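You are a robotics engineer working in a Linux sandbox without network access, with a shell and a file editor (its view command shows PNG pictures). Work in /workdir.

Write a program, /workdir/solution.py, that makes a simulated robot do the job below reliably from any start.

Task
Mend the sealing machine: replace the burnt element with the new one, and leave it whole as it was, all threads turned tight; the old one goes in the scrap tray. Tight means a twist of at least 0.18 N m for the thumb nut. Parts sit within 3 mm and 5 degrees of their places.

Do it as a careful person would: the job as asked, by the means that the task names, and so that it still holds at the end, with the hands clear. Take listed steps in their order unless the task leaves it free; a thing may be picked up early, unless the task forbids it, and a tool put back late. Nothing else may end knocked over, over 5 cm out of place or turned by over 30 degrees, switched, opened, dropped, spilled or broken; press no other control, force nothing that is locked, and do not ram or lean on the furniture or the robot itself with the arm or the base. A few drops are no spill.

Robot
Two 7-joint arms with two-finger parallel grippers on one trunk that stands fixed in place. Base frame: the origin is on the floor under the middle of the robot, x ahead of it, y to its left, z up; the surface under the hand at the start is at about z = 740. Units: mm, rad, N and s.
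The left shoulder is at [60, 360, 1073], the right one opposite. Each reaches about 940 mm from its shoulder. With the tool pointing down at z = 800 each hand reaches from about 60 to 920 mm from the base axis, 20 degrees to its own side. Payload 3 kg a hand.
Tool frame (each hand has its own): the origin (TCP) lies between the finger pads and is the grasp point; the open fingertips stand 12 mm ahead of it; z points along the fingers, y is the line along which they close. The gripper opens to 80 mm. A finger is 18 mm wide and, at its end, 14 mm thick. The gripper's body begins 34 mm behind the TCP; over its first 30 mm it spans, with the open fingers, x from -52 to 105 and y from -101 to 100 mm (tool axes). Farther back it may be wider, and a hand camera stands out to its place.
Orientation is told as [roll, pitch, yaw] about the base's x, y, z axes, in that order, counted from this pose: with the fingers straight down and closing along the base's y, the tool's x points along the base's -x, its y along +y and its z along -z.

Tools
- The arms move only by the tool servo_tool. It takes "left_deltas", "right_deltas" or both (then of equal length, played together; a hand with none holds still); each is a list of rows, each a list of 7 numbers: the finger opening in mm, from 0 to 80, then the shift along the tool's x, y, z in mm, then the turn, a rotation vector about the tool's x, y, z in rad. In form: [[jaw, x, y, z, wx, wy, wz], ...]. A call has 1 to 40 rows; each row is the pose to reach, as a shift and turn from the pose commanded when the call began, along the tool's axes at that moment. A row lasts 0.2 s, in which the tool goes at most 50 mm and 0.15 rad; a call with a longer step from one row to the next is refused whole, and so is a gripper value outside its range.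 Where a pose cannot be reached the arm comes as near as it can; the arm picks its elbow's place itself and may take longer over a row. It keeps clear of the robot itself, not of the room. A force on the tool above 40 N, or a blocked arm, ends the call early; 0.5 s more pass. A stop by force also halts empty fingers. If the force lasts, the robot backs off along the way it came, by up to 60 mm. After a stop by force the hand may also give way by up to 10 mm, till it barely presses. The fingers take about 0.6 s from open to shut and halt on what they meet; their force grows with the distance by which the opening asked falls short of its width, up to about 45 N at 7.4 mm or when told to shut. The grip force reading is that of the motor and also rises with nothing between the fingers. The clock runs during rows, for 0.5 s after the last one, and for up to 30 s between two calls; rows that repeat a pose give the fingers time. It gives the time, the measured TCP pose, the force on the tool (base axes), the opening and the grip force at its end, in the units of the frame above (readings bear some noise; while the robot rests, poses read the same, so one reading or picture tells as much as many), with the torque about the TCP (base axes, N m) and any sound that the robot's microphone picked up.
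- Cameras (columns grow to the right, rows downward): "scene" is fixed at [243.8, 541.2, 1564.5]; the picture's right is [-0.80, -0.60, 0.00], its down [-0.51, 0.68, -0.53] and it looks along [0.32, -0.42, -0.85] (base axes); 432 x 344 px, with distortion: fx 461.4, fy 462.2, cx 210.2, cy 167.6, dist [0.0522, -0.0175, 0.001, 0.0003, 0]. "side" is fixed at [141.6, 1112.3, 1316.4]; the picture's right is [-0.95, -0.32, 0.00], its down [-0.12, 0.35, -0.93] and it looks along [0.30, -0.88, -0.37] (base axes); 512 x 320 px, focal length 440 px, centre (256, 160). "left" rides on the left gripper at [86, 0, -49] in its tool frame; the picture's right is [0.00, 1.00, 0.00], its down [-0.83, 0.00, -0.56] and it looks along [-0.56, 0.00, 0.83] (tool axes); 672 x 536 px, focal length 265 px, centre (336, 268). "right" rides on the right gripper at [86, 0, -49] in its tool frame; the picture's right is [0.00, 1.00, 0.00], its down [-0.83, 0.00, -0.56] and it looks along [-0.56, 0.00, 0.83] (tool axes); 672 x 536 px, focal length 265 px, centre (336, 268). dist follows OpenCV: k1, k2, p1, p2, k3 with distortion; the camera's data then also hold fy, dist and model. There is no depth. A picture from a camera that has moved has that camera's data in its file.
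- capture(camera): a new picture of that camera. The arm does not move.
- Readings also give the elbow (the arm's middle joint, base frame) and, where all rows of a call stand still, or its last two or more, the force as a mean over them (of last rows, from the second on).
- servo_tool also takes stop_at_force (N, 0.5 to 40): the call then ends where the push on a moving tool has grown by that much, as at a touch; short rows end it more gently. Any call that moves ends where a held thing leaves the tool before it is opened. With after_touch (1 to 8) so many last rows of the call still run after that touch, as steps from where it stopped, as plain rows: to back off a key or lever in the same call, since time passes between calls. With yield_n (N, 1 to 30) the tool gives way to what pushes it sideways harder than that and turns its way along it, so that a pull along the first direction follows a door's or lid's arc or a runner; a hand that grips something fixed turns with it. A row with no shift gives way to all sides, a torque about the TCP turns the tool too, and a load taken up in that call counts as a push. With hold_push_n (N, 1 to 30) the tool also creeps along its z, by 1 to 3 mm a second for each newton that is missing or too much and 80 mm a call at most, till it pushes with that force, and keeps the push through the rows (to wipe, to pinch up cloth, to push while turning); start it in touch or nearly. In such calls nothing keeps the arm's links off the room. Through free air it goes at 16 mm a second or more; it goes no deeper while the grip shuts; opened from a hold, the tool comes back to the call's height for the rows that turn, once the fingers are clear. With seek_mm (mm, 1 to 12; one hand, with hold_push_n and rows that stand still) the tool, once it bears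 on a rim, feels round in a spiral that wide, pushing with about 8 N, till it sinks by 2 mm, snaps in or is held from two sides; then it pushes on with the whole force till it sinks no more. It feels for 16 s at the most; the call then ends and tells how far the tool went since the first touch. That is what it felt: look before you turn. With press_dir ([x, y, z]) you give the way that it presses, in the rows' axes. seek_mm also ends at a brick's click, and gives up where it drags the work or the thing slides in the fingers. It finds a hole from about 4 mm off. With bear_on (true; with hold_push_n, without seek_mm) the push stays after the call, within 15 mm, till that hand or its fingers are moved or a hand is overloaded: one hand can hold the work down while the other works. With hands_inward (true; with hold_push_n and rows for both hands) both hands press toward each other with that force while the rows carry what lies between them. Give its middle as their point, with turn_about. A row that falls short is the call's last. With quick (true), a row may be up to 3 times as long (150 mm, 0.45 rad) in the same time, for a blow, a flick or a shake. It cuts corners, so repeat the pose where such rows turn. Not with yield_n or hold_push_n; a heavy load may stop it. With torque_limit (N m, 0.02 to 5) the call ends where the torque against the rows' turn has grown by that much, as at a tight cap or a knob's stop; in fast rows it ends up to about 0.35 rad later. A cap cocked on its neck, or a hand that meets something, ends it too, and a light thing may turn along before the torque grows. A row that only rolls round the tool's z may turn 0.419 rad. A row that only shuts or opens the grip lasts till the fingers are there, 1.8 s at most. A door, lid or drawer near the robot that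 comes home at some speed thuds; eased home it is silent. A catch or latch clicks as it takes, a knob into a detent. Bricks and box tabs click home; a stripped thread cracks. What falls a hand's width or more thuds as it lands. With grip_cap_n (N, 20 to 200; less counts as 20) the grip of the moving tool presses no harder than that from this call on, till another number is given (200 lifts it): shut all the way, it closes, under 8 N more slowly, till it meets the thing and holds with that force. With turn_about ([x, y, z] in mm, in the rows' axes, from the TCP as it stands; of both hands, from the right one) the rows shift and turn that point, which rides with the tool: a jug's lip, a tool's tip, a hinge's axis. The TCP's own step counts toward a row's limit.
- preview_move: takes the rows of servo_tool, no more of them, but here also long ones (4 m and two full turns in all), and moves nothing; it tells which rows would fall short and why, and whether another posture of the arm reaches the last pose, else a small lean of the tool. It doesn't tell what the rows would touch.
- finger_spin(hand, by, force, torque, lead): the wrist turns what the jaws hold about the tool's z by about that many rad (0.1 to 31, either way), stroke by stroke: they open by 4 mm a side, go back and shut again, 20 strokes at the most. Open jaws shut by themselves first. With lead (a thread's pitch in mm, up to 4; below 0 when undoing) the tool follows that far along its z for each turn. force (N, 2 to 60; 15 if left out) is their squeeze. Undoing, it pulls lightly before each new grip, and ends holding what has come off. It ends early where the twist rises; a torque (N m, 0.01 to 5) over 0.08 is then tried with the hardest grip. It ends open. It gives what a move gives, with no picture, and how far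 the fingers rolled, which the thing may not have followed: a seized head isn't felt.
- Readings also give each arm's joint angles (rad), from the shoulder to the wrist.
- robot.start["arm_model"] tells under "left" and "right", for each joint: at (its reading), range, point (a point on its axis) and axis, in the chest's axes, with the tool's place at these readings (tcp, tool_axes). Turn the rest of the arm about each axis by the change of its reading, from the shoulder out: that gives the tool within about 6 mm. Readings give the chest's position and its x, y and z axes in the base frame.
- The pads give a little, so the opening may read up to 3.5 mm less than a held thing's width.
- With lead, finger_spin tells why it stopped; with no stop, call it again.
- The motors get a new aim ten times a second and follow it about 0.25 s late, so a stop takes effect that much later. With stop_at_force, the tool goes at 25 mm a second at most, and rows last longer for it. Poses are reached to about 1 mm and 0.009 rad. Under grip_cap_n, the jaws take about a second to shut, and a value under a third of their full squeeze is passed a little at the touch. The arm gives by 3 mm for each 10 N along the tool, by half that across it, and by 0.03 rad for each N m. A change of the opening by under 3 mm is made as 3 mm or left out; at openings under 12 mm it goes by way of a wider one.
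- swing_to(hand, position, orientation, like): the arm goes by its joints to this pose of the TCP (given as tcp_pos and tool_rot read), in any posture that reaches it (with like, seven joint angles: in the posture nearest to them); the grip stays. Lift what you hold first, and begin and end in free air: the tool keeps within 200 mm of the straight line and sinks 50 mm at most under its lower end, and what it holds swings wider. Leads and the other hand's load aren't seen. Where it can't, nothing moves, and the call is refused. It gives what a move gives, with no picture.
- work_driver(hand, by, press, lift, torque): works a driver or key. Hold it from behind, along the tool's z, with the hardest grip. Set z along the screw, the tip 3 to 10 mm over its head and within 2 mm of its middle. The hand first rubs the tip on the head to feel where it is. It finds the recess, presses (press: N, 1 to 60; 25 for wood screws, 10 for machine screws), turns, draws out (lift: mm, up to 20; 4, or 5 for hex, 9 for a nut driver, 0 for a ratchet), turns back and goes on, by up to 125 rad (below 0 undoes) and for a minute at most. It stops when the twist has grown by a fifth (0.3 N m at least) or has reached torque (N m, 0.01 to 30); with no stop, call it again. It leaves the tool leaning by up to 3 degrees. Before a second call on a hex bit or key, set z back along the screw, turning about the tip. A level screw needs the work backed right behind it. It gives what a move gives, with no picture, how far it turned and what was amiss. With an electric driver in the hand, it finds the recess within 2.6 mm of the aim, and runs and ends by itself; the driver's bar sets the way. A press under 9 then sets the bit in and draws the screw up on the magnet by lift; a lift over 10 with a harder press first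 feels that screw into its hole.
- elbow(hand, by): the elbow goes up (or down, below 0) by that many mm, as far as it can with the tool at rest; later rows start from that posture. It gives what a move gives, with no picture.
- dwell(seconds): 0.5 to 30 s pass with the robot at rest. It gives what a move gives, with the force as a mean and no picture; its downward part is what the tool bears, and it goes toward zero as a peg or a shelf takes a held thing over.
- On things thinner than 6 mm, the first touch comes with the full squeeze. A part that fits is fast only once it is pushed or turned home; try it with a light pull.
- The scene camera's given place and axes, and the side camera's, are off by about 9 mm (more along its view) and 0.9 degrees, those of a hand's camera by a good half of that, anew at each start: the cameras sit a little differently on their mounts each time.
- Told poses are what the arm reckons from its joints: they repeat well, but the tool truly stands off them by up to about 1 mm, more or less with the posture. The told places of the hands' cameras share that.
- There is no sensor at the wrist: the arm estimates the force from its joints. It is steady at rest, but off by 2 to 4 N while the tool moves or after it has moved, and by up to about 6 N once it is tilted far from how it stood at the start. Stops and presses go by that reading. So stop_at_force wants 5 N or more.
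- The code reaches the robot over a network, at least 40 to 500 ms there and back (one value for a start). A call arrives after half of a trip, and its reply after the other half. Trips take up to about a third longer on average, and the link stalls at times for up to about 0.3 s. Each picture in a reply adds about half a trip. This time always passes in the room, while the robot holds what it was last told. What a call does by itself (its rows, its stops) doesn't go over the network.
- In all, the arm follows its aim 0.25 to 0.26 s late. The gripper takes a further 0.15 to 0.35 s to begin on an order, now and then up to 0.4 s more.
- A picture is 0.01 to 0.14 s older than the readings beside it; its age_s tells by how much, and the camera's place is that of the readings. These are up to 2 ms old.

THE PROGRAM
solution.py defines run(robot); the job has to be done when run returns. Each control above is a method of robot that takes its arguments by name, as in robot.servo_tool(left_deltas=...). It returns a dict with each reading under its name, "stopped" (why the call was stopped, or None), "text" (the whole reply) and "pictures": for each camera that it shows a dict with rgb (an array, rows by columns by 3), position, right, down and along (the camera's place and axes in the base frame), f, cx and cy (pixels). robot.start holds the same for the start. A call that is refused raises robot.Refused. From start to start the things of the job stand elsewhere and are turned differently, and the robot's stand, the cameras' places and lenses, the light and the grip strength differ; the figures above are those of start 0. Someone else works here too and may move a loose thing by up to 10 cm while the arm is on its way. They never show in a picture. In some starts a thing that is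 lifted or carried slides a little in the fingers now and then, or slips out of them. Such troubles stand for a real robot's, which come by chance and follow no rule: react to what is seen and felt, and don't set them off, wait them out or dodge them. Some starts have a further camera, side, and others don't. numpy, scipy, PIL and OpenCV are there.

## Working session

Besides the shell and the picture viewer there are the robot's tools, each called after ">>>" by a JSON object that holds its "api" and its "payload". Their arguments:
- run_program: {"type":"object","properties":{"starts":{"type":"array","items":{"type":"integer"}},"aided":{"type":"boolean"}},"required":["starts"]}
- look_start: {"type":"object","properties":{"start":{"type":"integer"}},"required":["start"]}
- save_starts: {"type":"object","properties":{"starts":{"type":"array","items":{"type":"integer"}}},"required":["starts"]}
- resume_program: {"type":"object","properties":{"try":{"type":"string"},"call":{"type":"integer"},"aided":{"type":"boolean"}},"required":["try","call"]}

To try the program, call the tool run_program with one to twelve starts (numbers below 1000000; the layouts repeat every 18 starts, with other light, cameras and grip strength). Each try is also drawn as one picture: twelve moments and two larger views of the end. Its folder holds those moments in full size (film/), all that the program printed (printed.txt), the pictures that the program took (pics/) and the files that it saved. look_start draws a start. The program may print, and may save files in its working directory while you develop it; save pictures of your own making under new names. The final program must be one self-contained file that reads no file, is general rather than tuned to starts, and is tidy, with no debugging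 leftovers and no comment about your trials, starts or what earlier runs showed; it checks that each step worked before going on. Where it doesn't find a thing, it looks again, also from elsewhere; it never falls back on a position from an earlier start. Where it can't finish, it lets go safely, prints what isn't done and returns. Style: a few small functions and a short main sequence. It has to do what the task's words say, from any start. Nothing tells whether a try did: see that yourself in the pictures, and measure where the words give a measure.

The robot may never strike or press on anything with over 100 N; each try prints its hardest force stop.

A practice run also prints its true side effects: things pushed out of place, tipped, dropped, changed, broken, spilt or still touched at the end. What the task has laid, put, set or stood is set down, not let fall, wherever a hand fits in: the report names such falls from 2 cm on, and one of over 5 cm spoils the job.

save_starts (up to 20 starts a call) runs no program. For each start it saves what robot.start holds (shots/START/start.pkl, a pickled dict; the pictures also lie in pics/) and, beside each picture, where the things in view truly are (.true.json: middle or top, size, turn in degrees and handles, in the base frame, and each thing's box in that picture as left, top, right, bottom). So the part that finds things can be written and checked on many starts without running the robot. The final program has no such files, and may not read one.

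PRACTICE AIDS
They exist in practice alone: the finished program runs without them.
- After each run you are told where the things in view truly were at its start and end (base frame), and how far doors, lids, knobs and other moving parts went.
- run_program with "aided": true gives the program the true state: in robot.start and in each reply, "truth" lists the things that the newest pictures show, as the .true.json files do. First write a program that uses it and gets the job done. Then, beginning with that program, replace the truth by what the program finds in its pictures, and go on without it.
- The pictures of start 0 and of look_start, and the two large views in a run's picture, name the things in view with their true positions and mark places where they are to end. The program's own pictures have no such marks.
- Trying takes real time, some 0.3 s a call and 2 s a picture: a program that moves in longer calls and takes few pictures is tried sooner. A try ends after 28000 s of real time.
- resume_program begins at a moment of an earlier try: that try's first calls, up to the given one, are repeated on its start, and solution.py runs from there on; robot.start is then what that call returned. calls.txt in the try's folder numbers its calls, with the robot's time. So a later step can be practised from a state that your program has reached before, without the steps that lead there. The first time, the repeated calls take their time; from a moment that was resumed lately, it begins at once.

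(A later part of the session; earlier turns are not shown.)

```bash
cd /workdir; cat dev/lg.py | head -30; python3 dev/lg.py 061_start145 s 0 2000 | head -150
```

```text
import sys,re
# lg.py RUN MODE FROM TO ; modes: s steps, f fits and contacts, a all
run=sys.argv[1]; mode=sys.argv[2] if len(sys.argv)>2 else 'f'; a=int(sys.argv[3]) if len(sys.argv)>3 else 0; b=int(sys.argv[4]) if len(sys.argv)>4 else 10**9
c=0
for l in open(f'/workdir/runs/{run}/log.txt'):
    l=l.rstrip(); m=re.search(r'\bc(\d+)\b',l)
    if m: c=int(m[1])
    if not a<=c<=b: continue
    if l.startswith('  c'):
        if mode!='a' and not (' X ' in l or 'stop_at' in l or 'hold_push' in l or 'grip_cap' in l): continue
        l=re.sub(r"[\[\],{}']",'',l).replace('stop_at_force:','saf').replace('grip_cap_n:','cap').replace('the force on the tool changed by as much as was asked','touch')
        l=re.sub(r'; the comm.*','',l); l=re.sub(r' Tz \S+ j3 \S+ ey -?\d+','',l); l=re.sub(r'stopped in row (\d+) \(\w+ hand\):',r'r\1',l); l=re.sub(r' t\d+ ',' ',l)[:170]
    if l.startswith('LOOK') and mode!='a': continue
    if mode=='s' and ('FIT' in l or l.startswith('  c')): continue
    m=re.search(r'FIT.* s20 q(\S+)',l)
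    if m and float(m[1])<.45: continue
    print(re.sub(' +',' ',l.replace('FIT ','')))
== survey c0 t0 cpu1
== calibrate left c3 t0 cpu1
== calibrate right c20 t49 cpu24
== park press arm c33 t108 cpu51
== take press arm c34 t108 cpu52
!! TROUBLE take a part slipped out of the right hand
 -> take right 5.2 0.0 -24.3 | 0 0 0
!! TROUBLE park a part slipped out of the right hand
 -> park right 5.2 0.0 -24.3 | 0 0 0
== park press arm c49 t149 cpu54
== look_round press arm c54 t161 cpu54
 -> look_round machine 0.4 0.9 12.6 | 3133 -5 0
== take press arm c67 t188 cpu94
 -> take right 5.3 0.0 -26.0 | 0 0 0
== set_down press arm c78 t242 cpu96
 -> set_down None 721.8 -445.1 740.0 | 505 0 0
 -> park None 723.2 -445.3 739.2 | 508 -4 0
== park thumb nut c93 t281 cpu99
== take thumb nut c97 t291 cpu100
 -> take right 0.0 0.0 -14.5 | 0 0 -0
== set_down thumb nut c125 t440 cpu102
 -> set_down None 432.0 -447.2 740.0 | -163 0 0
 -> park None 432.5 -446.9 740.0 | -163 0 0
== park thumb nut c136 t470 cpu103
== take thumb nut c139 t475 cpu104
 -> take left 0.0 -0.0 -14.5 | 0 0 0
== set_down thumb nut c166 t623 cpu107
 -> set_down None 467.4 335.0 740.0 | 421 0 0
 -> park None 467.8 333.9 739.9 | 420 -0 0
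== park clamp frame c178 t653 cpu108
== take clamp frame c181 t658 cpu108
 -> take left 28.4 0.0 -13.7 | 0 0 0
== set_down clamp frame c198 t696 cpu113
 -> set_down None 454.3 530.4 740.0 | -1616 0 0
 -> park None 452.9 530.2 740.0 | -1614 -1 -0
== park tape cover c214 t737 cpu116
== take tape cover c218 t748 cpu117
 -> take left -0.1 0.0 -16.0 | 0 0 0
== set_down tape cover c233 t780 cpu120
 -> set_down None 581.0 120.1 740.0 | -183 0 0
 -> park None 582.2 118.0 740.0 | -185 -0 -1
== scrap burnt element c246 t813 cpu122
== take burnt element c251 t823 cpu123
 -> take right -65.0 0.0 -14.4 | -0 0 -0
== set_down burnt element c270 t866 cpu124
 -> set_down None 553.3 -317.0 744.0 | -8 0 0
 -> scrap None 554.3 -317.4 744.0 | 0 -0 0
== refit new element c288 t904 cpu125
== take new element c296 t919 cpu127
 -> take left 12.4 0.0 -14.7 | -0 0 -0
== set_down new element c314 t962 cpu127
 -> set_down machine 0.0 0.0 0.0 | -0 0 0
 -> refit machine 0.0 0.0 0.0 | 0 0 0
== refit tape cover c333 t1004 cpu130
== take tape cover c341 t1021 cpu131
!! TROUBLE take the tape cover is not where it was
 -> take None 582.0 117.4 739.9 | -186 -1 -1
!! TROUBLE refit the tape cover is not where it was
 -> refit None 582.0 117.4 739.9 | -186 -1 -1
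== refit tape cover c349 t1039 cpu132
== take tape cover c358 t1057 cpu134
!! TROUBLE take the tape cover is not where it was
 -> take None 502.2 133.8 739.2 | -189 1 -9
!! TROUBLE refit the tape cover is not where it was
 -> refit None 502.2 133.8 739.2 | -189 1 -9
== refit tape cover c363 t1070 cpu135
== park tape cover c363 t1070 cpu135
== look_round tape cover c366 t1076 cpu136
 -> look_round None 501.8 133.1 741.4 | -186 2 -9
== take tape cover c378 t1102 cpu153
== retrieve tape cover c378 t1102 cpu153
 -> retrieve left -30.2 2.2 -17.7 | -6 -6 -2
 -> take left -30.2 2.2 -17.7 | -6 -6 -2
== set_down tape cover c389 t1149 cpu157
 -> set_down None 612.6 127.7 740.0 | 1 0 0
 -> park None 613.4 126.1 739.9 | -3 -0 -1
== take tape cover c414 t1204 cpu160
 -> take left 0.2 -0.0 -16.5 | -0 0 -0
== set_down tape cover c429 t1243 cpu161
 -> set_down machine 0.0 0.0 0.0 | 0 0 0
 -> refit machine 0.0 0.0 0.0 | 0 0 0
== refit clamp frame c447 t1282 cpu165
== take clamp frame c455 t1299 cpu166
 -> take left 27.9 0.0 -13.9 | -0 0 0
== set_down clamp frame c473 t1340 cpu168
 -> set_down machine -0.0 -0.0 2.0 | -0 0 0
 -> refit machine 0.0 0.0 2.0 | 0 0 0
== refit thumb nut c492 t1384 cpu172
== take thumb nut c500 t1401 cpu174
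 -> take left 0.0 0.0 -14.5 | 0 0 0
== set_down thumb nut c518 t1444 cpu175
 -> set_down machine -117.0 0.0 5.0 | 0 0 0
 -> refit machine -117.0 0.0 5.0 | 0 0 0
== refit thumb nut c544 t1578 cpu177
== take thumb nut c552 t1597 cpu179
 -> take right 0.0 0.0 -14.5 | -0 0 -0
== set_down thumb nut c565 t1630 cpu179
 -> set_down machine 117.0 0.0 5.0 | 3142 0 0
 -> refit machine 117.0 0.0 5.0 | 3142 0 0
== tighten thumb nut c586 t1752 cpu181
 -> tighten machine 117.0 0.0 5.0 | 3142 0 0
== tighten thumb nut c621 t1873 cpu183
!! TROUBLE tighten the thumb nut does not sit right
 -> tighten machine -118.0 2.6 4.9 | -1 -0 -0
== tighten thumb nut c653 t1977 cpu184
== refit thumb nut c653 t1977 cpu184
== take thumb nut c662 t1994 cpu186
 -> take left 0.0 0.0 -14.5 | -0 0 0
== set_down thumb nut c687 t2140 cpu188
 -> set_down machine -117.0 0.0 5.0 | 0 0 0
 -> refit machine -117.0 0.0 5.0 | 0 0 0
!! TROUBLE tighten the thumb nut does not sit right
 -> tighten machine -116.2 3.7 5.1 | 0 -0 -0
== tighten thumb nut c741 t2368 cpu191
== refit thumb nut c741 t2368 cpu191
== take thumb nut c750 t2386 cpu193
 -> take left 0.0 0.0 -14.5 | 0 0 0
== set_down thumb nut c772 t2520 cpu194
 -> set_down machine -117.0 0.0 5.0 | 0 0 0
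 -> refit machine -117.0 0.0 5.0 | 0 0 0
!! TROUBLE tighten the thumb nut does not sit right
 -> tighten machine -116.3 3.9 5.1 | 1 0 -0
== tighten thumb nut c835 t2760 cpu198
== refit thumb nut c835 t2760 cpu198
== take thumb nut c844 t2778 cpu200
 -> take left 0.0 0.0 -14.5 | 0 0 0
== set_down thumb nut c871 t2920 cpu202
 -> set_down machine -117.0 0.0 5.0 | 0 0 0
 -> refit machine -117.0 0.0 5.0 | 0 0 0
!! TROUBLE tighten the thumb nut does not sit right
 -> tighten machine -116.2 3.4 5.1 | 1 0 -0
== tighten thumb nut c929 t3152 cpu205
== refit thumb nut c929 t3152 cpu205
== take thumb nut c938 t3170 cpu207
 -> take left 0.0 0.0 -14.5 | -0 0 -0
== set_down thumb nut c966 t3314 cpu208
 -> set_down machine -117.0 0.0 5.0 | 0 0 0
 -> refit machine -117.0 0.0 5.0 | 0 0 0
 -> tighten machine -117.0 0.0 5.0 | 0 0 0
== refit press arm c1019 t3538 cpu212
== take press arm c1027 t3556 cpu213
 -> take right 5.5 0.0 -26.0 | 0 0 -0
== set_down press arm c1040 t3590 cpu214
 -> set_down machine -0.0 0.0 13.0 | 3142 0 0
 -> refit machine 0.0 0.0 13.0 | 3142 0 0
END 3658.3 1070 215.251388121
```

View /workdir/runs/061_start145/film.png

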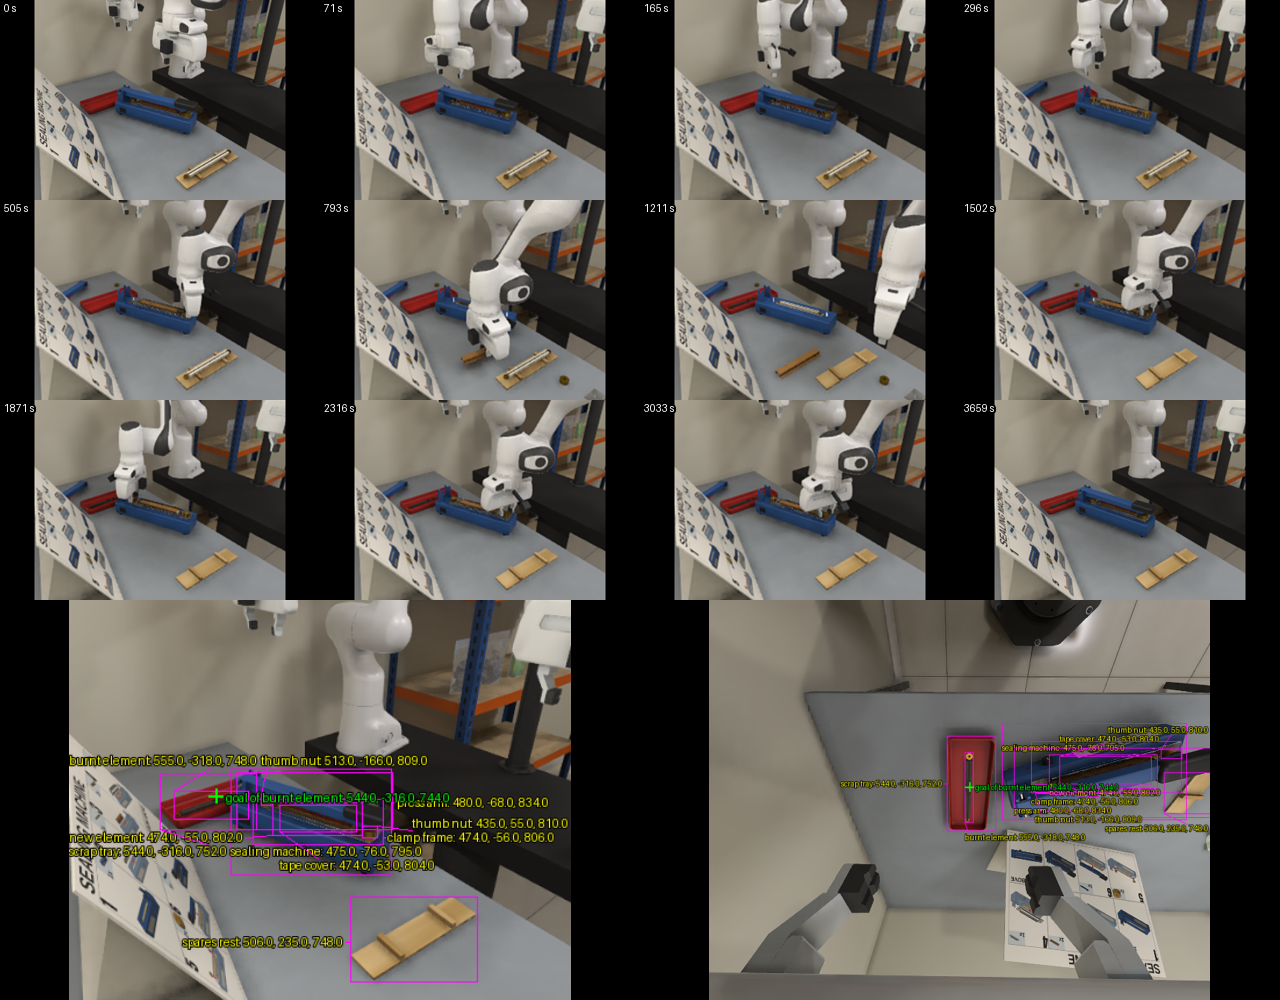

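```bash
cd /workdir; python3 dev/lg.py 061_start145 f 425 662
```

```text
 c426 l n2 cap 20 612.5 127.7 756.5 -0.004 0.0 0.007 w 20.7 F 0.0 2.7 -0.2
 c427 l n6 saf 18 612.5 127.8 759.2 -0.004 0.0 0.007 w 20.7 F -0.1 2.5 -1.1
 -> take left 0.2 -0.0 -16.5 | -0 0 -0
== set_down tape cover c429 t1243 cpu161
 v91 tape cover s2 q0.10 at 465.1 -59.3 883.7 | -1166 -11 4 d 0.4 0.2 0.6 | 0 -9 -0
 v91 tape cover s8 q0.73 at 466.7 -58.5 883.7 | -1173 -12 -5 d -2.1 2.0 0.8 | -7 140 -10
 c436 l n16 saf 10 463.8 -58.9 834.0 -1.157 0.005 0.01 w 20.7 F -0.2 1.1 -0.6
 v92 tape cover s2 q0.71 at 465.9 -58.3 818.2 | -1164 -5 2 d -0.0 0.0 0.0 | 0 0 1
 c438 l n4 saf 10 463.1 -58.4 828.2 -1.157 0.012 0.005 w 20.7 F -0.5 0.2 -0.2
 c442 l n25 saf 6 463.6 -58.8 814.5 -1.157 0.01 0.005 w 20.7 F -0.4 1.4 0.5 X r17 touch
 c443 l n2 cap 20 463.6 -58.8 814.5 -1.157 0.01 0.005 w 30.7 F -0.3 1.2 -0.3
 -> set_down machine 0.0 0.0 0.0 | 0 0 0
 v93 machine s3 q0.54 at 464.8 -59.1 798.1 | -1161 -1 -1 d 0.4 -1.0 0.1 | 4 -1 -1
 v93 machine s1 q0.85 at 465.5 -58.2 798.0 | -1166 -1 -1 d -0.5 1.0 -0.0 | -5 -1 -1
 v93 machine s3 q0.54 at 464.8 -59.1 798.1 | -1161 -1 -1 d 0.5 -1.0 0.1 | 5 -1 -1
 v93 machine s1 q0.85 at 465.5 -58.2 798.0 | -1166 -1 -1 d -0.5 1.0 -0.0 | -5 -1 -1
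 v93 tape cover s3 q0.91 at 464.8 -59.1 797.9 | -1163 -0 -0 d 0.5 -1.1 -0.1 | 3 -0 -0
 -> refit machine 0.0 0.0 0.0 | 0 0 0
== refit clamp frame c447 t1282 cpu165
 c450 l n2 cap 200 386.0 340.0 1110.2 0.002 0.0 0.002 w 79.9 F 1.5 0.8 -1.0
 v95 machine s3 q0.49 at 465.4 -58.8 798.1 | -1169 -1 0 d 0.5 -0.3 0.1 | -3 -1 0
 v95 machine s1 q0.81 at 465.5 -58.2 798.0 | -1166 -2 -0 d -0.5 0.3 -0.0 | 3 -0 -1
 v95 machine s3 q0.47 at 465.5 -58.9 798.1 | -1168 -1 0 d 0.6 -0.2 0.1 | -2 -1 0
 v95 machine s1 q0.80 at 465.5 -58.2 798.0 | -1166 -2 -0 d -0.6 0.2 -0.0 | 2 -0 -1
== take clamp frame c455 t1299 cpu166
 v96 clamp frame s3 q0.69 at 452.6 529.5 740.0 | -1614 -1 -0 d 0.7 -0.3 0.0 | 0 -0 -0
 v96 clamp frame s3 q0.70 at 452.6 529.3 740.0 | -1614 -1 -0 d 0.2 -0.0 0.0 | -0 -0 -0
 v97 clamp frame s3 q0.75 at 453.6 529.9 740.0 | -1616 -4 -1 d -0.7 1.0 -0.1 | -2 -3 -0
 c465 l n25 saf 8 455.0 558.4 754.4 -1.616 0.0 -0.004 w 68.1 F 1.1 0.9 -0.9
 v98 clamp frame s3 q0.65 at 453.9 530.7 740.5 | -1618 -7 -1 d -0.8 0.3 0.6 | -1 -3 0
 c469 l n2 cap 200 455.1 558.5 754.6 -1.614 0.005 -0.004 w 47.7 F 0.5 0.2 -0.2
 c470 l n6 saf 18 455.3 558.7 756.7 -1.615 0.007 -0.002 w 47.7 F 1.1 0.3 -1.8
 -> take left 27.9 0.0 -13.9 | -0 0 0
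== set_down clamp frame c473 t1340 cpu168
 v99 clamp frame s2 q0.41 at 467.5 -59.2 884.6 | -1167 1 3 d 0.6 1.2 -1.0 | -1 -1 -1
 v99 clamp frame s8 q0.70 at 467.8 -58.4 882.3 | -1172 45 -3 d 0.0 1.8 -3.3 | -6 43 -7
 v99 clamp frame s8 q0.68 at 467.8 -58.4 882.3 | -1172 45 -4 d 2.3 1.8 1.0 | -6 -107 -7
 c479 l n14 saf 10 453.1 -32.4 843.5 -1.167 -0.038 0.007 w 47.4 F 0.2 0.3 -1.4
 v100 clamp frame s2 q0.68 at 466.1 -57.9 827.4 | -1172 5 -4 d 0.0 0.0 0.1 | 1 0 -4
 c481 l n4 saf 10 452.3 -33.2 836.2 -1.159 -0.044 0.01 w 47.4 F -0.1 0.1 -1.3
 c487 l n31 saf 6 452.6 -32.6 816.4 -1.16 -0.054 0.014 w 47.4 F 0.8 1.8 1.3 X r24 touch
 c488 l n2 cap 200 452.1 -32.9 816.2 -1.161 -0.045 0.01 w 57.4 F 0.1 0.5 -0.4
 -> set_down machine -0.0 -0.0 2.0 | -0 0 0
 v101 machine s3 q0.69 at 465.0 -58.9 798.5 | -1166 -1 1 d 0.5 -0.7 0.5 | 0 -1 1
 v101 machine s1 q0.75 at 465.6 -58.8 798.4 | -1166 -2 -0 d 0.1 0.5 -0.1 | 0 -1 -1
 v101 machine s3 q0.70 at 465.0 -58.9 798.5 | -1166 -1 1 d -0.1 -0.5 0.5 | 0 -1 1
 v101 machine s1 q0.75 at 465.6 -58.8 798.4 | -1166 -2 -0 d 0.1 0.5 -0.1 | -0 -1 -1
 v101 clamp frame s3 q0.83 at 465.0 -58.9 800.2 | -1166 -0 -0 d -0.2 -0.5 0.2 | 0 -0 -0
 -> refit machine 0.0 0.0 2.0 | 0 0 0
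 v101 tape cover s3 q0.74 at 464.5 -59.4 798.0 | -1165 0 0 d 0.1 -1.2 0.0 | 1 0 0
== refit thumb nut c492 t1384 cpu172
 c495 l n2 cap 200 385.9 340.2 1109.5 0.002 0.0 0.0 w 79.9 F 1.2 0.4 -1.8
 v103 machine s3 q0.67 at 464.8 -58.7 798.4 | -1164 1 0 d -0.4 -0.7 0.4 | 2 1 0
 v103 machine s1 q0.82 at 465.2 -58.5 798.2 | -1166 -0 -0 d -0.0 0.5 -0.2 | -1 -1 -0
 v103 machine s3 q0.67 at 464.8 -58.7 798.3 | -1164 1 0 d 0.0 -0.5 0.3 | 2 1 0
 v103 machine s1 q0.86 at 465.2 -58.5 798.2 | -1166 -0 -0 d -0.0 0.5 -0.2 | -2 -1 -0
== take thumb nut c500 t1401 cpu174
 v104 thumb nut s3 q0.88 at 467.8 334.2 739.9 | 421 -0 0 d 0.1 0.2 -0.0 | 0 -0 -0
 v104 thumb nut s3 q0.88 at 467.7 334.2 739.9 | 421 -0 0 d -0.0 0.0 -0.0 | 0 -0 0
 v105 thumb nut s3 q0.90 at 467.3 334.4 739.9 | 421 -0 -0 d -0.3 0.4 0.0 | 0 -0 -0
 c509 l n25 saf 8 468.0 334.9 754.6 0.419 -0.005 0.004 w 45.1 F 0.0 1.0 -0.2
 v106 thumb nut s3 q0.92 at 466.9 335.2 740.0 | 420 -0 -0 d -0.0 0.9 0.1 | -0 -0 -0
 c515 l n2 cap 200 467.2 335.5 754.9 0.419 -0.005 0.004 w 24.4 F -0.2 0.7 -0.5
 c516 l n6 saf 18 467.3 335.7 757.4 0.419 -0.005 0.004 w 24.4 F 0.3 0.9 -0.7
 -> take left 0.0 0.0 -14.5 | 0 0 0
== set_down thumb nut c518 t1444 cpu175
 v107 thumb nut s2 q0.08 at 419.7 49.1 886.0 | -1166 -5 -4 d -1.0 0.0 -0.7 | -0 -1 -0
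 v107 thumb nut s8 q0.64 at 421.5 48.7 884.8 | -1166 12 -6 d 0.1 1.6 -1.9 | -0 16 -2
 v107 thumb nut s8 q0.63 at 421.2 49.7 885.4 | -1166 26 -6 d 1.3 1.6 -1.3 | -0 -120 -2
 c522 l n14 saf 10 417.7 49.0 843.3 -1.166 -0.017 0.003 w 24.4 F 0.3 0.8 -1.8
 v108 thumb nut s2 q0.83 at 419.5 49.6 827.0 | -1166 -1 0 d -0.2 0.3 0.1 | 0 -0 -1
 c524 l n4 saf 10 416.7 48.1 837.3 -1.166 -0.017 0.003 w 24.4 F -0.1 0.9 -2.4
 c527 l n22 saf 6 417.8 48.3 824.9 -1.166 -0.017 0.003 w 24.4 F 1.9 0.9 -4.0 X r14 touch
 c528 l n2 cap 200 417.9 48.2 825.8 -1.166 -0.019 0.003 w 34.4 F 1.3 1.3 -0.6
 c529 l n2 cap 200 418.0 48.1 824.7 -1.166 -0.014 0.002 w 31.4 F 1.1 1.2 -0.5
 c532 l n40 cap 200 418.9 48.8 824.0 -1.723 -0.002 -0.002 w 24.8 F -4.2 1.8 0.0
 c533 l n40 cap 200 419.2 49.0 824.3 -1.721 0.0 -0.004 w 24.4 F -4.8 -0.1 -0.3
 c534 l n40 cap 200 418.5 48.3 824.1 -1.721 -0.002 -0.002 w 24.8 F -2.0 -1.7 -0.8
 c535 l n40 cap 200 418.6 48.5 824.2 -1.719 -0.003 -0.001 w 24.4 F -3.4 -1.0 -1.0
 c536 l n40 cap 200 418.5 48.8 824.0 -1.721 -0.002 0.0 w 24.4 F -5.8 -1.3 -2.0
 c537 l n40 cap 200 418.3 48.2 823.8 -1.726 -0.004 0.0 w 24.4 F -3.2 -3.8 -0.5
 c538 l n8 cap 200 418.5 48.7 824.2 -1.726 0.0 0.0 w 24.4 F -5.0 0.8 0.2
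 c539 l n2 cap 200 418.5 48.7 824.2 -1.73 0.0 0.0 w 32.6 F 0.0 1.2 -1.3
 -> set_down machine -117.0 0.0 5.0 | 0 0 0
 v109 machine s3 q0.69 at 465.3 -57.3 798.2 | -1169 -1 -0 d -1.0 0.5 0.2 | -3 -1 -0
 v109 machine s1 q0.83 at 465.4 -57.1 798.1 | -1168 -1 -0 d -0.1 0.2 -0.1 | 1 -0 -0
 v109 machine s3 q0.69 at 465.3 -57.3 798.2 | -1169 -0 -0 d 0.1 -0.2 0.2 | -1 -0 -0
 v109 machine s1 q0.83 at 465.3 -57.1 798.0 | -1168 -1 -0 d -0.2 0.1 -0.1 | 1 -0 -0
 v109 thumb nut s3 q0.88 at 419.8 50.6 803.0 | -1168 0 -0 d 0.0 0.3 -0.0 | 0 0 -0
 -> refit machine -117.0 0.0 5.0 | 0 0 0
== refit thumb nut c544 t1578 cpu177
 c548 l n2 cap 200 385.9 340.0 1109.9 0.0 0.0 0.002 w 79.9 F -0.4 0.1 -1.0
 v111 machine s3 q0.67 at 464.7 -57.5 798.0 | -1168 -0 -1 d 0.1 -0.7 0.0 | 0 -0 -1
 v111 machine s1 q0.70 at 464.8 -57.4 798.1 | -1168 -2 -1 d -0.1 0.1 0.0 | -0 -1 -1
 v111 machine s3 q0.67 at 464.7 -57.5 798.0 | -1167 -1 -1 d 0.1 -0.1 0.0 | 0 -1 -1
 v111 machine s1 q0.70 at 464.8 -57.4 798.1 | -1168 -2 -1 d -0.1 0.1 0.0 | -0 -1 -1
== take thumb nut c552 t1597 cpu179
 v112 thumb nut s3 q0.93 at 432.3 -447.5 739.9 | -163 0 0 d -0.1 -0.5 -0.0 | -0 0 0
 v112 thumb nut s3 q0.93 at 432.3 -447.5 739.9 | -163 0 0 d 0.0 -0.0 -0.0 | -0 0 0
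 v113 thumb nut s3 q0.94 at 432.4 -447.3 739.9 | -163 0 0 d 0.1 0.2 -0.0 | -0 -0 0
 c560 r n25 saf 8 432.7 -447.2 755.1 -0.162 0.0 0.0 w 45.1 F 0.1 -0.8 1.6
 v114 thumb nut s3 q0.93 at 433.0 -447.3 740.0 | -163 -0 0 d 0.6 0.0 0.1 | -0 -0 -0
 c562 r n2 cap 200 432.7 -447.2 755.1 -0.162 0.001 0.0 w 24.8 F 0.2 -0.7 1.6
 c563 r n6 saf 18 432.4 -447.4 757.3 -0.162 0.001 0.0 w 24.8 F 0.3 -0.6 0.3
 -> take right 0.0 0.0 -14.5 | -0 0 -0
== set_down thumb nut c565 t1630 cpu179
 v115 thumb nut s2 q0.94 at 511.0 -164.9 885.5 | 1969 -2 0 d -0.3 -0.1 -0.2 | 0 -0 0
 c568 r n14 saf 10 510.6 -165.0 841.8 1.977 -0.004 0.002 w 24.4 F 0.2 -0.1 0.1
 v116 thumb nut s2 q0.89 at 510.8 -165.3 827.2 | 1977 -4 2 d -0.0 -0.0 0.1 | 0 -0 0
 c570 r n4 saf 10 510.7 -164.7 835.3 1.977 0.006 -0.002 w 24.4 F -0.8 -0.7 0.1
 c571 r n22 saf 6 510.4 -164.9 823.4 1.977 0.006 -0.002 w 24.4 F -1.3 -0.4 0.1 X r14 touch
 c572 r n2 cap 200 510.4 -164.9 823.4 1.977 0.006 -0.002 w 34.4 F -1.1 0.0 0.5
 c573 r n2 cap 200 510.4 -164.9 823.4 1.977 0.006 -0.002 w 31.4 F -1.2 0.1 0.5
 c575 r n40 cap 200 510.8 -165.2 823.7 1.419 0.002 0.004 w 24.8 F 0.2 -0.3 0.1
 c576 r n40 cap 200 511.4 -164.7 823.6 1.422 0.001 -0.004 w 24.4 F -0.6 -1.0 0.3
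 c577 r n40 cap 200 511.4 -164.5 823.8 1.419 -0.003 0.0 w 24.4 F -0.5 0.9 0.1
 c578 r n40 cap 200 511.4 -165.0 823.3 1.42 0.003 0.001 w 24.4 F -0.8 -1.2 -0.4
 c579 r n40 cap 200 511.4 -164.8 824.6 1.419 -0.003 -0.002 w 24.4 F -0.4 -0.9 2.2
 c580 r n40 cap 200 511.3 -164.9 823.7 1.419 -0.003 -0.002 w 24.4 F -0.2 0.5 -0.3
 c581 r n8 cap 200 511.2 -164.9 823.7 1.423 0.003 0.0 w 24.4 F 0.4 -1.9 -0.5
 c582 r n2 cap 200 511.2 -164.9 823.7 1.425 0.003 0.0 w 32.6 F 0.2 -1.8 -0.6
 -> set_down machine 117.0 0.0 5.0 | 3142 0 0
 v117 machine s3 q0.72 at 464.9 -57.6 798.3 | -1167 0 -1 d 0.3 0.0 0.3 | 1 0 -1
 v117 machine s1 q0.69 at 464.9 -57.6 798.3 | -1167 -1 -1 d -0.0 0.0 0.1 | 0 -1 -0
 v117 machine s3 q0.73 at 464.9 -57.6 798.3 | -1167 0 -1 d 0.0 -0.0 0.3 | 0 0 -1
 v117 machine s1 q0.68 at 464.9 -57.6 798.3 | -1167 -0 -1 d -0.0 0.0 0.0 | -0 -1 -1
 v117 thumb nut s3 q0.96 at 510.9 -165.1 803.0 | 1974 0 0 d 0.1 -0.0 0.0 | -0 0 0
 -> refit machine 117.0 0.0 5.0 | 3142 0 0
== tighten thumb nut c586 t1752 cpu181
 c589 r n2 cap 200 386.0 -340.0 1110.0 0.004 0.0 -0.002 w 79.5 F 0.5 -0.2 -0.1
 v118 machine s3 q0.72 at 465.1 -57.6 798.2 | -1168 -0 -1 d 0.1 0.1 0.2 | -1 -0 -1
 v118 machine s1 q0.72 at 465.1 -57.6 798.3 | -1168 -1 -2 d -0.0 0.0 0.1 | 0 -1 -1
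 v118 machine s3 q0.72 at 465.1 -57.6 798.2 | -1168 -0 -1 d 0.0 -0.0 0.2 | -0 -0 -1
 v118 machine s1 q0.73 at 465.1 -57.6 798.3 | -1168 -1 -2 d -0.0 0.0 0.1 | 0 -1 -1
 v118 thumb nut s3 q0.96 at 510.9 -165.1 803.0 | 1974 0 0 d 0.1 0.0 0.0 | 0 0 0
 v119 thumb nut s3 q0.91 at 510.8 -165.3 803.0 | 1974 -0 0 d -0.1 0.2 0.0 | -0 -0 0
 c596 r n15 saf 8 511.2 -165.2 823.1 1.974 0.002 0.002 w 44.8 F -0.1 -1.3 1.7
 v120 thumb nut s3 q0.82 at 511.0 -165.1 803.1 | 1973 -0 0 d 0.1 -0.3 0.0 | -0 -0 0
 c598 r n2 cap 200 511.2 -165.1 823.2 1.974 0.002 0.002 w 32.6 F 0.0 -1.3 1.7
 c602 r n24 cap 200 511.0 -165.5 823.3 1.417 0.002 0.0 w 24.1 F 0.4 0.9 -0.3
 c603 r n2 cap 200 511.0 -165.5 823.3 1.417 0.002 0.0 w 32.9 F 0.7 0.3 -0.2
 c605 r spin 511.0 -165.3 823.7 1.676 X fingers rolled: 0.698 strokes: 1
 c606 r n2 cap 200 511.0 -165.3 823.6 1.676 -0.007 -0.002 w 32.2 F 0.0 -0.6 -0.1
 c609 r n24 cap 200 511.2 -164.8 823.3 1.426 0.003 0.003 w 24.4 F -0.3 -0.8 0.5
 c610 r n2 cap 200 511.2 -164.9 823.3 1.421 0.004 0.004 w 32.6 F -0.4 -0.5 0.1
 c612 r spin 510.7 -164.2 823.6 2.121 X fingers rolled: 0.244 strokes: 2 stopped: the twist at the wrist rose to the torque asked for
 c613 r n2 cap 200 510.7 -164.2 823.6 2.121 0.005 0.0 w 32.9 F -0.2 -1.5 0.2
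 c616 r n24 cap 200 511.0 -166.0 823.2 1.43 0.0 0.002 w 24.4 F -0.1 -1.6 1.4
 c617 r n2 cap 200 510.9 -166.0 823.3 1.417 0.0 0.002 w 32.6 F 1.6 -0.7 -0.2
 c619 r spin 510.6 -164.9 823.7 2.108 X fingers rolled: 0.244 strokes: 2 stopped: the twist at the wrist rose to the torque asked for
 v121 thumb nut s3 q0.79 at 511.2 -165.6 803.0 | 1973 -0 -0 d -0.6 0.1 -0.0 | -0 -0 -0
 -> tighten machine 117.0 0.0 5.0 | 3142 0 0
== tighten thumb nut c621 t1873 cpu183
 c626 r n2 cap 200 386.0 -340.3 1110.1 -0.002 -0.002 0.0 w 79.5 F -0.2 -0.3 -1.0
 v122 machine s3 q0.68 at 466.0 -57.7 798.1 | -1169 0 0 d 0.4 0.8 0.1 | -1 0 0
 v122 machine s1 q0.85 at 465.8 -57.7 798.1 | -1170 -0 -0 d -0.1 -0.1 -0.0 | -1 -0 -0
 v122 machine s3 q0.69 at 466.0 -57.7 798.1 | -1169 0 0 d 0.1 0.1 0.1 | 1 0 0
 v122 machine s1 q0.84 at 465.8 -57.7 798.1 | -1170 -0 -0 d -0.1 -0.1 0.0 | -1 -0 -0
 v122 thumb nut s3 q0.78 at 420.5 50.3 803.0 | -1170 0 -0 d -0.1 0.3 -0.0 | -0 0 -0
 v123 thumb nut s3 q0.77 at 420.6 50.4 803.0 | -1170 -0 -0 d -0.0 0.2 0.0 | -0 -0 -0
 c634 l n15 saf 8 421.2 50.8 823.8 -1.171 0.002 0.003 w 44.8 F 0.1 1.8 -1.7
 v124 thumb nut s3 q0.75 at 421.1 50.3 803.0 | -1170 -0 -0 d 0.2 0.4 0.0 | -0 -0 -0
 c639 l n2 cap 200 421.6 50.3 823.9 -1.171 0.002 0.003 w 32.9 F 0.1 1.9 -2.2
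 c642 l n24 cap 200 420.4 50.3 823.2 -1.716 -0.002 0.0 w 24.4 F -0.2 -0.6 0.6
 c643 l n2 cap 200 420.2 50.4 823.2 -1.718 -0.002 0.0 w 32.2 F 0.5 -0.1 -0.5
 c645 l spin 421.3 50.6 823.3 -1.334 X fingers rolled: 0.384 strokes: 2 stopped: the twist at the wrist rose to the torque asked for
 c646 l n2 cap 200 421.3 50.6 823.3 -1.334 0.002 0.0 w 32.9 F 0.5 1.0 -1.9
 c648 l n24 cap 200 420.8 50.6 823.4 -1.711 0.0 0.0 w 24.4 F -1.3 0.0 0.1
 c649 l n2 cap 200 420.8 50.6 823.3 -1.723 0.0 0.0 w 32.6 F 0.0 -0.5 -2.0
 c651 l spin 420.8 50.5 823.4 -1.07 X fingers rolled: 0.297 strokes: 2 stopped: the twist at the wrist rose to the torque asked for
 v125 thumb nut s3 q0.83 at 422.2 52.0 802.9 | -1171 -0 -0 d -1.1 1.7 -0.1 | -0 -0 -0
!! TROUBLE tighten the thumb nut does not sit right
 -> tighten machine -118.0 2.6 4.9 | -1 -0 -0
== tighten thumb nut c653 t1977 cpu184
== refit thumb nut c653 t1977 cpu184
 c657 l n2 cap 200 386.0 340.0 1110.7 0.0 0.0 -0.002 w 79.5 F -0.4 0.4 -2.2
 v127 machine s3 q0.55 at 466.8 -56.7 798.2 | -1181 0 -0 d -0.5 1.2 0.2 | -11 0 -0
 v127 machine s1 q0.82 at 466.0 -57.1 798.1 | -1177 0 -1 d 0.0 -0.8 -0.1 | 3 -0 -0
 v127 machine s3 q0.55 at 466.8 -56.8 798.2 | -1181 0 -0 d -0.0 0.8 0.2 | -3 0 -0
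 v127 machine s1 q0.82 at 466.0 -57.1 798.1 | -1177 0 -1 d 0.0 -0.8 -0.1 | 3 -0 -0
== take thumb nut c662 t1994 cpu186
```

```bash
cd /workdir; python3 dev/lg.py 061_start145 f 955 1070; cat dev/lib.py; cat dev/fo.py
```

```text
 c956 l n40 cap 200 433.5 55.1 823.4 -0.686 0.008 0.002 w 24.1 F 0.7 4.8 -1.8
 c957 l n40 cap 200 432.1 55.0 823.9 -0.679 0.005 0.0 w 24.4 F -4.0 5.1 2.5
 c958 l n40 cap 200 432.6 54.5 823.7 -0.677 0.007 0.0 w 24.4 F -1.8 2.6 -2.6
 c959 l n40 cap 200 432.8 54.6 823.6 -0.675 0.007 -0.002 w 24.8 F -2.9 1.4 -2.2
 c960 l n40 cap 200 432.9 54.7 823.5 -0.665 0.005 -0.002 w 24.4 F -2.9 -0.1 -1.1
 c961 l n40 cap 200 433.7 54.3 823.6 -0.67 0.002 0.007 w 24.8 F 2.1 0.7 -3.1
 c962 l n40 cap 200 433.7 54.3 823.7 -0.668 0.002 0.0 w 24.4 F 0.9 -0.1 -2.3
 c963 l n6 saf 12 433.7 54.2 826.0 -0.67 0.002 -0.002 w 24.4 F 0.7 0.3 -3.1
 c964 l n6 saf 18 433.6 54.3 829.6 -0.67 0.002 -0.002 w 24.4 F 0.4 0.1 -3.7
 -> take left 0.0 0.0 -14.5 | -0 0 -0
== set_down thumb nut c966 t3314 cpu208
 v167 thumb nut s2 q0.08 at 432.5 55.4 885.6 | -1225 2 -2 d -0.0 0.0 0.0 | -0 0 -0
 v167 thumb nut s8 q0.75 at 434.2 55.7 885.6 | -1225 -8 -5 d 0.2 1.8 -0.0 | -0 -10 -3
 c969 l n14 saf 10 431.3 54.2 841.6 -1.226 0.005 0.005 w 24.4 F 0.1 -0.1 -1.6
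 v168 thumb nut s2 q0.86 at 433.2 54.8 827.1 | -1226 -5 2 d -0.0 0.1 0.0 | 0 -0 -0
 c971 l n4 saf 10 430.8 54.0 835.7 -1.225 0.014 0.002 w 24.4 F 0.1 0.2 -2.0
 c972 l n23 saf 6 431.0 53.5 830.7 -1.225 0.014 0.002 w 24.4 F 0.2 1.0 -2.3 X r8 touch
 c973 l n2 hold_push_n: 8 seek_mm: 3 433.2 54.4 823.4 -1.225 0.014 0.002 w 24.4 F 0.7 -0.2 -0.6 X the left tool went since the first touch: 2.6 0.9 -7.4 r2 it sank and b
 c974 l n2 cap 200 433.2 54.4 823.3 -1.225 0.014 0.002 w 34.4 F 0.2 0.4 -1.5
 c975 l n2 cap 200 433.2 54.4 823.4 -1.225 0.014 0.002 w 31.4 F 0.2 0.3 -1.3
 c979 l n40 cap 200 433.6 55.0 823.1 -1.775 -0.005 0.001 w 24.8 F 2.9 -2.5 -3.0
 c980 l n40 cap 200 433.9 55.4 823.0 -1.777 -0.001 -0.002 w 24.4 F 6.3 0.0 -3.1
 c981 l n40 cap 200 433.9 55.9 822.9 -1.773 -0.005 -0.002 w 25.2 F 2.4 2.2 -2.1
 c982 l n40 cap 200 433.9 55.5 823.4 -1.775 0.0 -0.002 w 24.1 F 5.2 2.3 -2.7
 c983 l n40 cap 200 433.8 55.0 823.4 -1.767 0.0 -0.002 w 24.4 F 3.9 1.0 -2.5
 c984 l n40 cap 200 433.8 54.9 823.7 -1.763 -0.002 0.003 w 24.4 F 4.7 -0.9 -1.1
 c985 l n8 cap 200 433.8 55.2 823.8 -1.761 -0.002 0.001 w 24.1 F 4.9 -2.4 -2.3
 c986 l n2 cap 200 432.4 55.0 823.8 -1.768 -0.002 0.002 w 32.2 F 1.2 -1.1 -2.2
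 -> set_down machine -117.0 0.0 5.0 | 0 0 0
 v169 machine s3 q0.51 at 473.9 -55.7 798.1 | -1232 -1 -1 d 1.0 1.2 0.1 | -8 -1 -1
 v169 machine s1 q0.83 at 473.9 -55.5 798.0 | -1231 -1 -2 d -0.3 0.0 -0.1 | 1 -0 -0
 v169 machine s3 q0.50 at 474.6 -56.1 798.2 | -1234 0 -0 d 0.9 0.5 0.2 | -4 0 -0
 v169 machine s1 q0.83 at 473.9 -55.6 798.0 | -1231 -0 -1 d -0.7 -0.5 -0.2 | 4 -0 -0
 v169 thumb nut s3 q0.88 at 435.2 54.7 803.0 | -1231 0 -0 d 0.1 0.3 0.0 | 0 0 -0
 -> refit machine -117.0 0.0 5.0 | 0 0 0
 c993 l n2 cap 200 385.6 340.3 1109.6 -0.003 0.002 -0.002 w 79.9 F 0.9 0.8 -1.3
 v170 machine s3 q0.49 at 474.4 -55.9 798.1 | -1231 -1 -1 d 0.4 0.4 0.1 | -0 -1 -1
 v170 machine s1 q0.80 at 473.9 -55.5 798.2 | -1231 -0 -1 d -0.6 -0.3 0.1 | -0 1 -0
 v170 machine s3 q0.52 at 474.3 -55.6 798.2 | -1231 -1 -1 d 0.3 0.3 0.2 | 1 -1 -1
 v170 machine s1 q0.81 at 473.9 -55.4 798.2 | -1231 -1 -1 d -0.3 -0.3 0.1 | -1 0 -0
 v170 thumb nut s3 q0.88 at 435.3 54.8 803.0 | -1231 0 -0 d 0.2 0.3 0.0 | -0 0 -0
 v171 thumb nut s3 q0.85 at 435.6 54.4 803.1 | -1232 -0 0 d 0.5 0.2 0.1 | -0 -0 0
 c1001 l n15 saf 8 435.8 54.2 823.5 -1.23 0.0 0.005 w 44.8 F 0.2 -0.5 -1.1
 v172 thumb nut s3 q0.68 at 436.0 54.1 803.2 | -1231 0 0 d 0.5 0.2 0.1 | 0 0 0
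 c1003 l n2 cap 200 435.8 54.2 823.5 -1.23 0.0 0.005 w 32.9 F 0.2 -0.6 -0.9
 c1006 l n24 cap 200 434.3 53.4 822.5 -1.769 -0.004 0.0 w 24.1 F -3.9 -2.0 -2.9
 c1007 l n2 cap 200 434.3 53.4 822.5 -1.769 -0.004 0.0 w 32.2 F 1.2 -0.7 -2.9
 c1009 l spin 437.4 53.9 823.4 -0.867 X fingers rolled: 0.017 strokes: 2 stopped: the twist at the wrist rose to the torque asked for
 c1010 l n2 cap 200 437.4 53.9 823.4 -0.867 -0.002 0.002 w 32.6 F 0.7 -0.6 -1.9
 c1014 l n24 cap 200 435.0 53.8 823.8 -1.779 0.001 -0.004 w 24.1 F -2.6 -0.6 -1.0
 c1015 l n2 cap 200 436.3 54.0 823.8 -1.779 0.001 -0.004 w 32.2 F 0.5 -0.5 -0.9
 c1017 l spin 436.0 54.2 823.5 -0.836 X fingers rolled: 0.0 strokes: 2 stopped: the twist at the wrist rose to the torque asked for
 v173 thumb nut s3 q0.69 at 437.4 54.6 803.1 | -1231 0 -0 d 0.0 1.5 0.1 | -0 0 -0
 -> tighten machine -117.0 0.0 5.0 | 0 0 0
== refit press arm c1019 t3538 cpu212
 c1023 l n2 cap 200 386.3 340.2 1110.3 0.0 0.0 0.001 w 79.5 F -0.1 -0.9 -1.2
 v175 machine s3 q0.68 at 474.3 -55.6 798.4 | -1233 1 -0 d 0.3 0.3 0.4 | -2 1 -0
 v175 machine s1 q0.72 at 474.4 -55.5 798.4 | -1234 1 -1 d -0.0 0.1 0.1 | -1 0 -1
 v175 machine s3 q0.68 at 474.3 -55.6 798.4 | -1234 1 -0 d 0.0 -0.1 0.4 | 0 1 -0
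 v175 machine s1 q0.72 at 474.4 -55.5 798.4 | -1234 1 -1 d -0.0 0.1 0.1 | -0 0 -1
== take press arm c1027 t3556 cpu213
 v176 press arm s3 q0.67 at 722.1 -445.5 739.2 | 510 -4 0 d -1.1 0.3 -0.0 | 2 -0 0
 v176 press arm s3 q0.66 at 722.1 -445.5 739.2 | 510 -4 0 d -0.0 0.0 -0.0 | 0 -0 0
 v177 press arm s0 q0.92 at 722.2 -445.7 738.9 | 508 -6 0 d 0.0 -0.1 -0.2 | -2 -2 -0
 c1035 r n21 saf 8 717.6 -448.3 765.2 0.508 0.0 -0.004 w 51.8 F -1.1 -0.5 0.8
 v178 press arm s0 q0.87 at 722.3 -445.9 739.3 | 507 -4 0 d 0.0 -0.3 0.4 | -1 2 -0
 c1037 r n2 cap 200 717.3 -448.1 765.3 0.51 0.002 0.002 w 31.8 F -0.7 -1.1 0.3
 c1038 r n6 saf 18 718.1 -447.9 767.3 0.508 0.004 0.003 w 31.8 F -1.4 -1.0 -2.5
 -> take right 5.5 0.0 -26.0 | 0 0 -0
== set_down press arm c1040 t3590 cpu214
 v179 press arm s2 q0.96 at 472.9 -55.2 874.6 | 1913 -6 6 d 0.2 -0.2 -0.2 | -2 -4 1
 c1045 r n8 saf 10 475.6 -61.0 875.2 1.909 0.007 -0.004 w 31.8 F -0.3 -0.8 -2.9
 v180 press arm s2 q0.83 at 473.8 -55.9 849.6 | 1904 10 -4 d -0.0 0.2 0.6 | -3 6 -1
 c1047 r n4 saf 10 476.5 -61.1 868.6 1.909 0.0 0.002 w 31.8 F -0.7 -0.3 -2.6
 c1048 r n5 saf 10 476.8 -60.6 863.3 1.917 -0.007 0.0 w 31.8 F 0.0 -0.8 -2.1
 c1056 r n39 saf 12 475.7 -61.0 853.3 1.913 -0.004 0.0 w 31.8 F 0.7 0.2 -2.6
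 c1062 r n27 saf 6 476.7 -60.2 836.8 1.91 -0.003 0.0 w 31.8 F 0.1 -0.1 -1.8 X r19 touch
 c1063 r n2 cap 200 476.7 -60.2 836.9 1.91 -0.005 0.0 w 42.2 F 0.8 -0.9 0.6
 -> set_down machine -0.0 0.0 13.0 | 3142 0 0
 v181 machine s3 q0.60 at 474.1 -55.7 798.3 | -1234 -0 -3 d 0.1 -0.3 0.3 | -0 -0 -3
 v181 machine s1 q0.77 at 474.0 -55.4 798.3 | -1234 -0 -3 d -0.3 -0.1 0.0 | -0 -0 -0
 v181 machine s3 q0.61 at 474.2 -55.8 798.3 | -1234 -0 -3 d 0.4 0.1 0.3 | 0 -0 -3
 v181 machine s1 q0.76 at 474.0 -55.4 798.3 | -1234 -0 -3 d -0.4 -0.0 0.0 | -0 -0 -0
 v181 press arm s3 q0.71 at 475.7 -55.2 811.0 | 1904 -1 0 d -0.4 -1.7 0.0 | -3 -1 0
 -> refit machine 0.0 0.0 13.0 | 3142 0 0
 c1070 r n2 cap 200 385.7 -339.6 1109.8 -0.002 -0.002 0.0 w 79.9 F 0.4 -1.1 -1.8
END 3658.3 1070 215.251388121
import sys,glob,pickle,types
for f in sorted(glob.glob('/workdir/src/[1-6]_*.py')): exec(compile(open(f).read(),f,'exec'))
np.set_printoptions(suppress=True,precision=2,linewidth=170)
S=np.array([1,1,1,1e3,1e3,1e3])
def loadv(f,mount=np.eye(4),w=80,cast=(0,0)):
    d=pickle.load(open('/workdir/runs/'+f+'.pkl','rb'))
    P=d['pose'] if 'pose' in d else np.block([[d['R']@np.diag([-1,1,-1]),d['p'][:,None]],[0,0,0,1]])
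    h=types.SimpleNamespace(pose=P,width=d.get('width',w),mount=d.get('mount',mount),cast=np.array(d.get('cast',cast),float))
    h.bracket=inv(P)@camera_pose(d['pic'])
    if d['pic']['rgb'].ndim<3: d['pic']['rgb']=cv2.imdecode(d['pic']['rgb'],1)
    v=View(d['pic'],h); v.truth=d.get('truth'); v.d=d; return v
def draw(v,bodies,others=(),z=2,crop=True):
    pts=v.project(v.outline(bodies,others)[0])[0]; im=v.rgb[...,::-1]
    lo,hi=(np.maximum(pts.min(0)-12,0).astype(int),np.minimum(pts.max(0)+12,[672,536]).astype(int)) if crop else (np.array([0,0]),np.array([672,536]))
    im=cv2.resize(im[lo[1]:hi[1],lo[0]:hi[0]],None,fx=z,fy=z,interpolation=cv2.INTER_CUBIC)
    for q in (pts-lo+.5)*z-.5: cv2.circle(im,(int(q[0]*16),int(q[1]*16)),14,(0,255,0),-1,cv2.LINE_AA,4)
    return im[::-1,::-1]
def tile(ims,W=2000,out='/workdir/v.png'):
    rows=[];cur=[];w=0
    for im in ims:
        if w+im.shape[1]>W and cur: rows.append(cur); cur=[]; w=0
        cur.append(im); w+=im.shape[1]
    rows.append(cur); W=max(sum(i.shape[1] for i in r) for r in rows); o_=[]
    for r in rows:
        h=max(i.shape[0] for i in r); o=np.zeros((h,W,3),np.uint8); x=0
        for i in r: o[:i.shape[0],x:x+i.shape[1]]=i; x+=i.shape[1]
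        o_.append(o)
    cv2.imwrite(out,np.vstack(o_))
def tr(v,name): return [t for t in v.truth if t['name']==name and 'centre' in t]
WHOLE=[(pose(),MACHINE),(pose(),COVER),(pose(z=2),FRAME),(pose(117,0,5),NUT),(pose(-117,0,5),NUT),(pose(z=13,yaw=np.pi),ARM)]
def fake():
    d={}
    for h in ('left','right'): d.update({h+'_tcp_pos':[400,0,1000],h+'_tool_rot':[0,0,0],h+'_width':80,h+'_wrist_torque':[0,0,0],h+'_joint angles':[0]*7})
    d['pictures']={h:dict(position=[0,0,0],right=[1,0,0],down=[0,1,0],along=[0,0,1]) for h in ('left','right')}
    return types.SimpleNamespace(start=d)
def allof(b): return [b.machine,b.tray,b.rest,*b.parts]
def restore(b,st):
    who={'left':b.hands[0],'right':b.hands[1],'machine':b.machine,None:None}
    for t,(c,o) in zip(allof(b),st['things']): t.carrier=who[c]; t.offset=None if o is None else np.array(o)
    b.old.grip=np.array(st['grip'])
    for p,a,l in zip(b.parts,st.get('astray',[False]*9),st.get('lying',[0]*9)): p.lay(l); p.astray=a
    for h,f in zip(b.hands,st.get('front',[])): h.front=np.array(f)
    for h,(m,c,br,j) in zip(b.hands,st['hands']): h.mount,h.cast,h.bracket,h.jaw=np.array(m),np.array(c),np.array(br),j
def lb(run,n):
    v=loadv(f'{run}/v{n}'); b=Bench(fake()); restore(b,v.d['state']); h=b.hands[v.d['hand']=='right']; h.pose,h.width=v.d['pose'],v.d['width']; v.hand=h; v.n=n; return b,v
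def show(b,v,things,z=1,crop=False):
    return draw(v,[(t.pose,t.solids) for t in things],[(t.pose,t.solids) for t in b.known() if t not in things],z=z,crop=crop)
def c(m): return ' '.join(f'{v:.1f}' for v in coords(m)[:3]) + ' | ' + ' '.join(f'{v:.0f}' for v in coords(m)[3:] * 1e3)
# final offsets of cover and frame, from the last look at the machine before the arm goes on
exec(open('/workdir/dev/lib.py').read())
import re,os
for d in sorted(sum([glob.glob('/workdir/runs/'+g) for g in sys.argv[1:]],[])):
    run=d.split('/')[-1]; L=open(d+'/log.txt').read()
    i=L.find('== refit press arm'); ns=re.findall(r'FIT v(\d+) machine',L[i:])
    b,v=lb(run,int(ns[0])); b.measure(v,b.machine); out=[]
    for p in (b.cover,b.frame):
        pl,q=b.match([v],p,p.pose,CLOSELY); o=coords(inv(b.machine.pose@p.home)@pl); out.append('%s q%.2f x%5.1f y%5.1f z%4.1f yaw%4.0f'%(p.name[-5:],q,*o[:3],o[3]*1e3))
    seeks=[]
    for m in re.finditer(r'== refit (new element|tape cover|clamp frame|thumb nut)(.*?)-> refit',L,re.S):
        seeks+= [m[1][-5:]+':'+s for s in re.findall(r'first touch: (\S+ \S+)',m[2])]
    print(run[4:],' | '.join(out),seeks)
```

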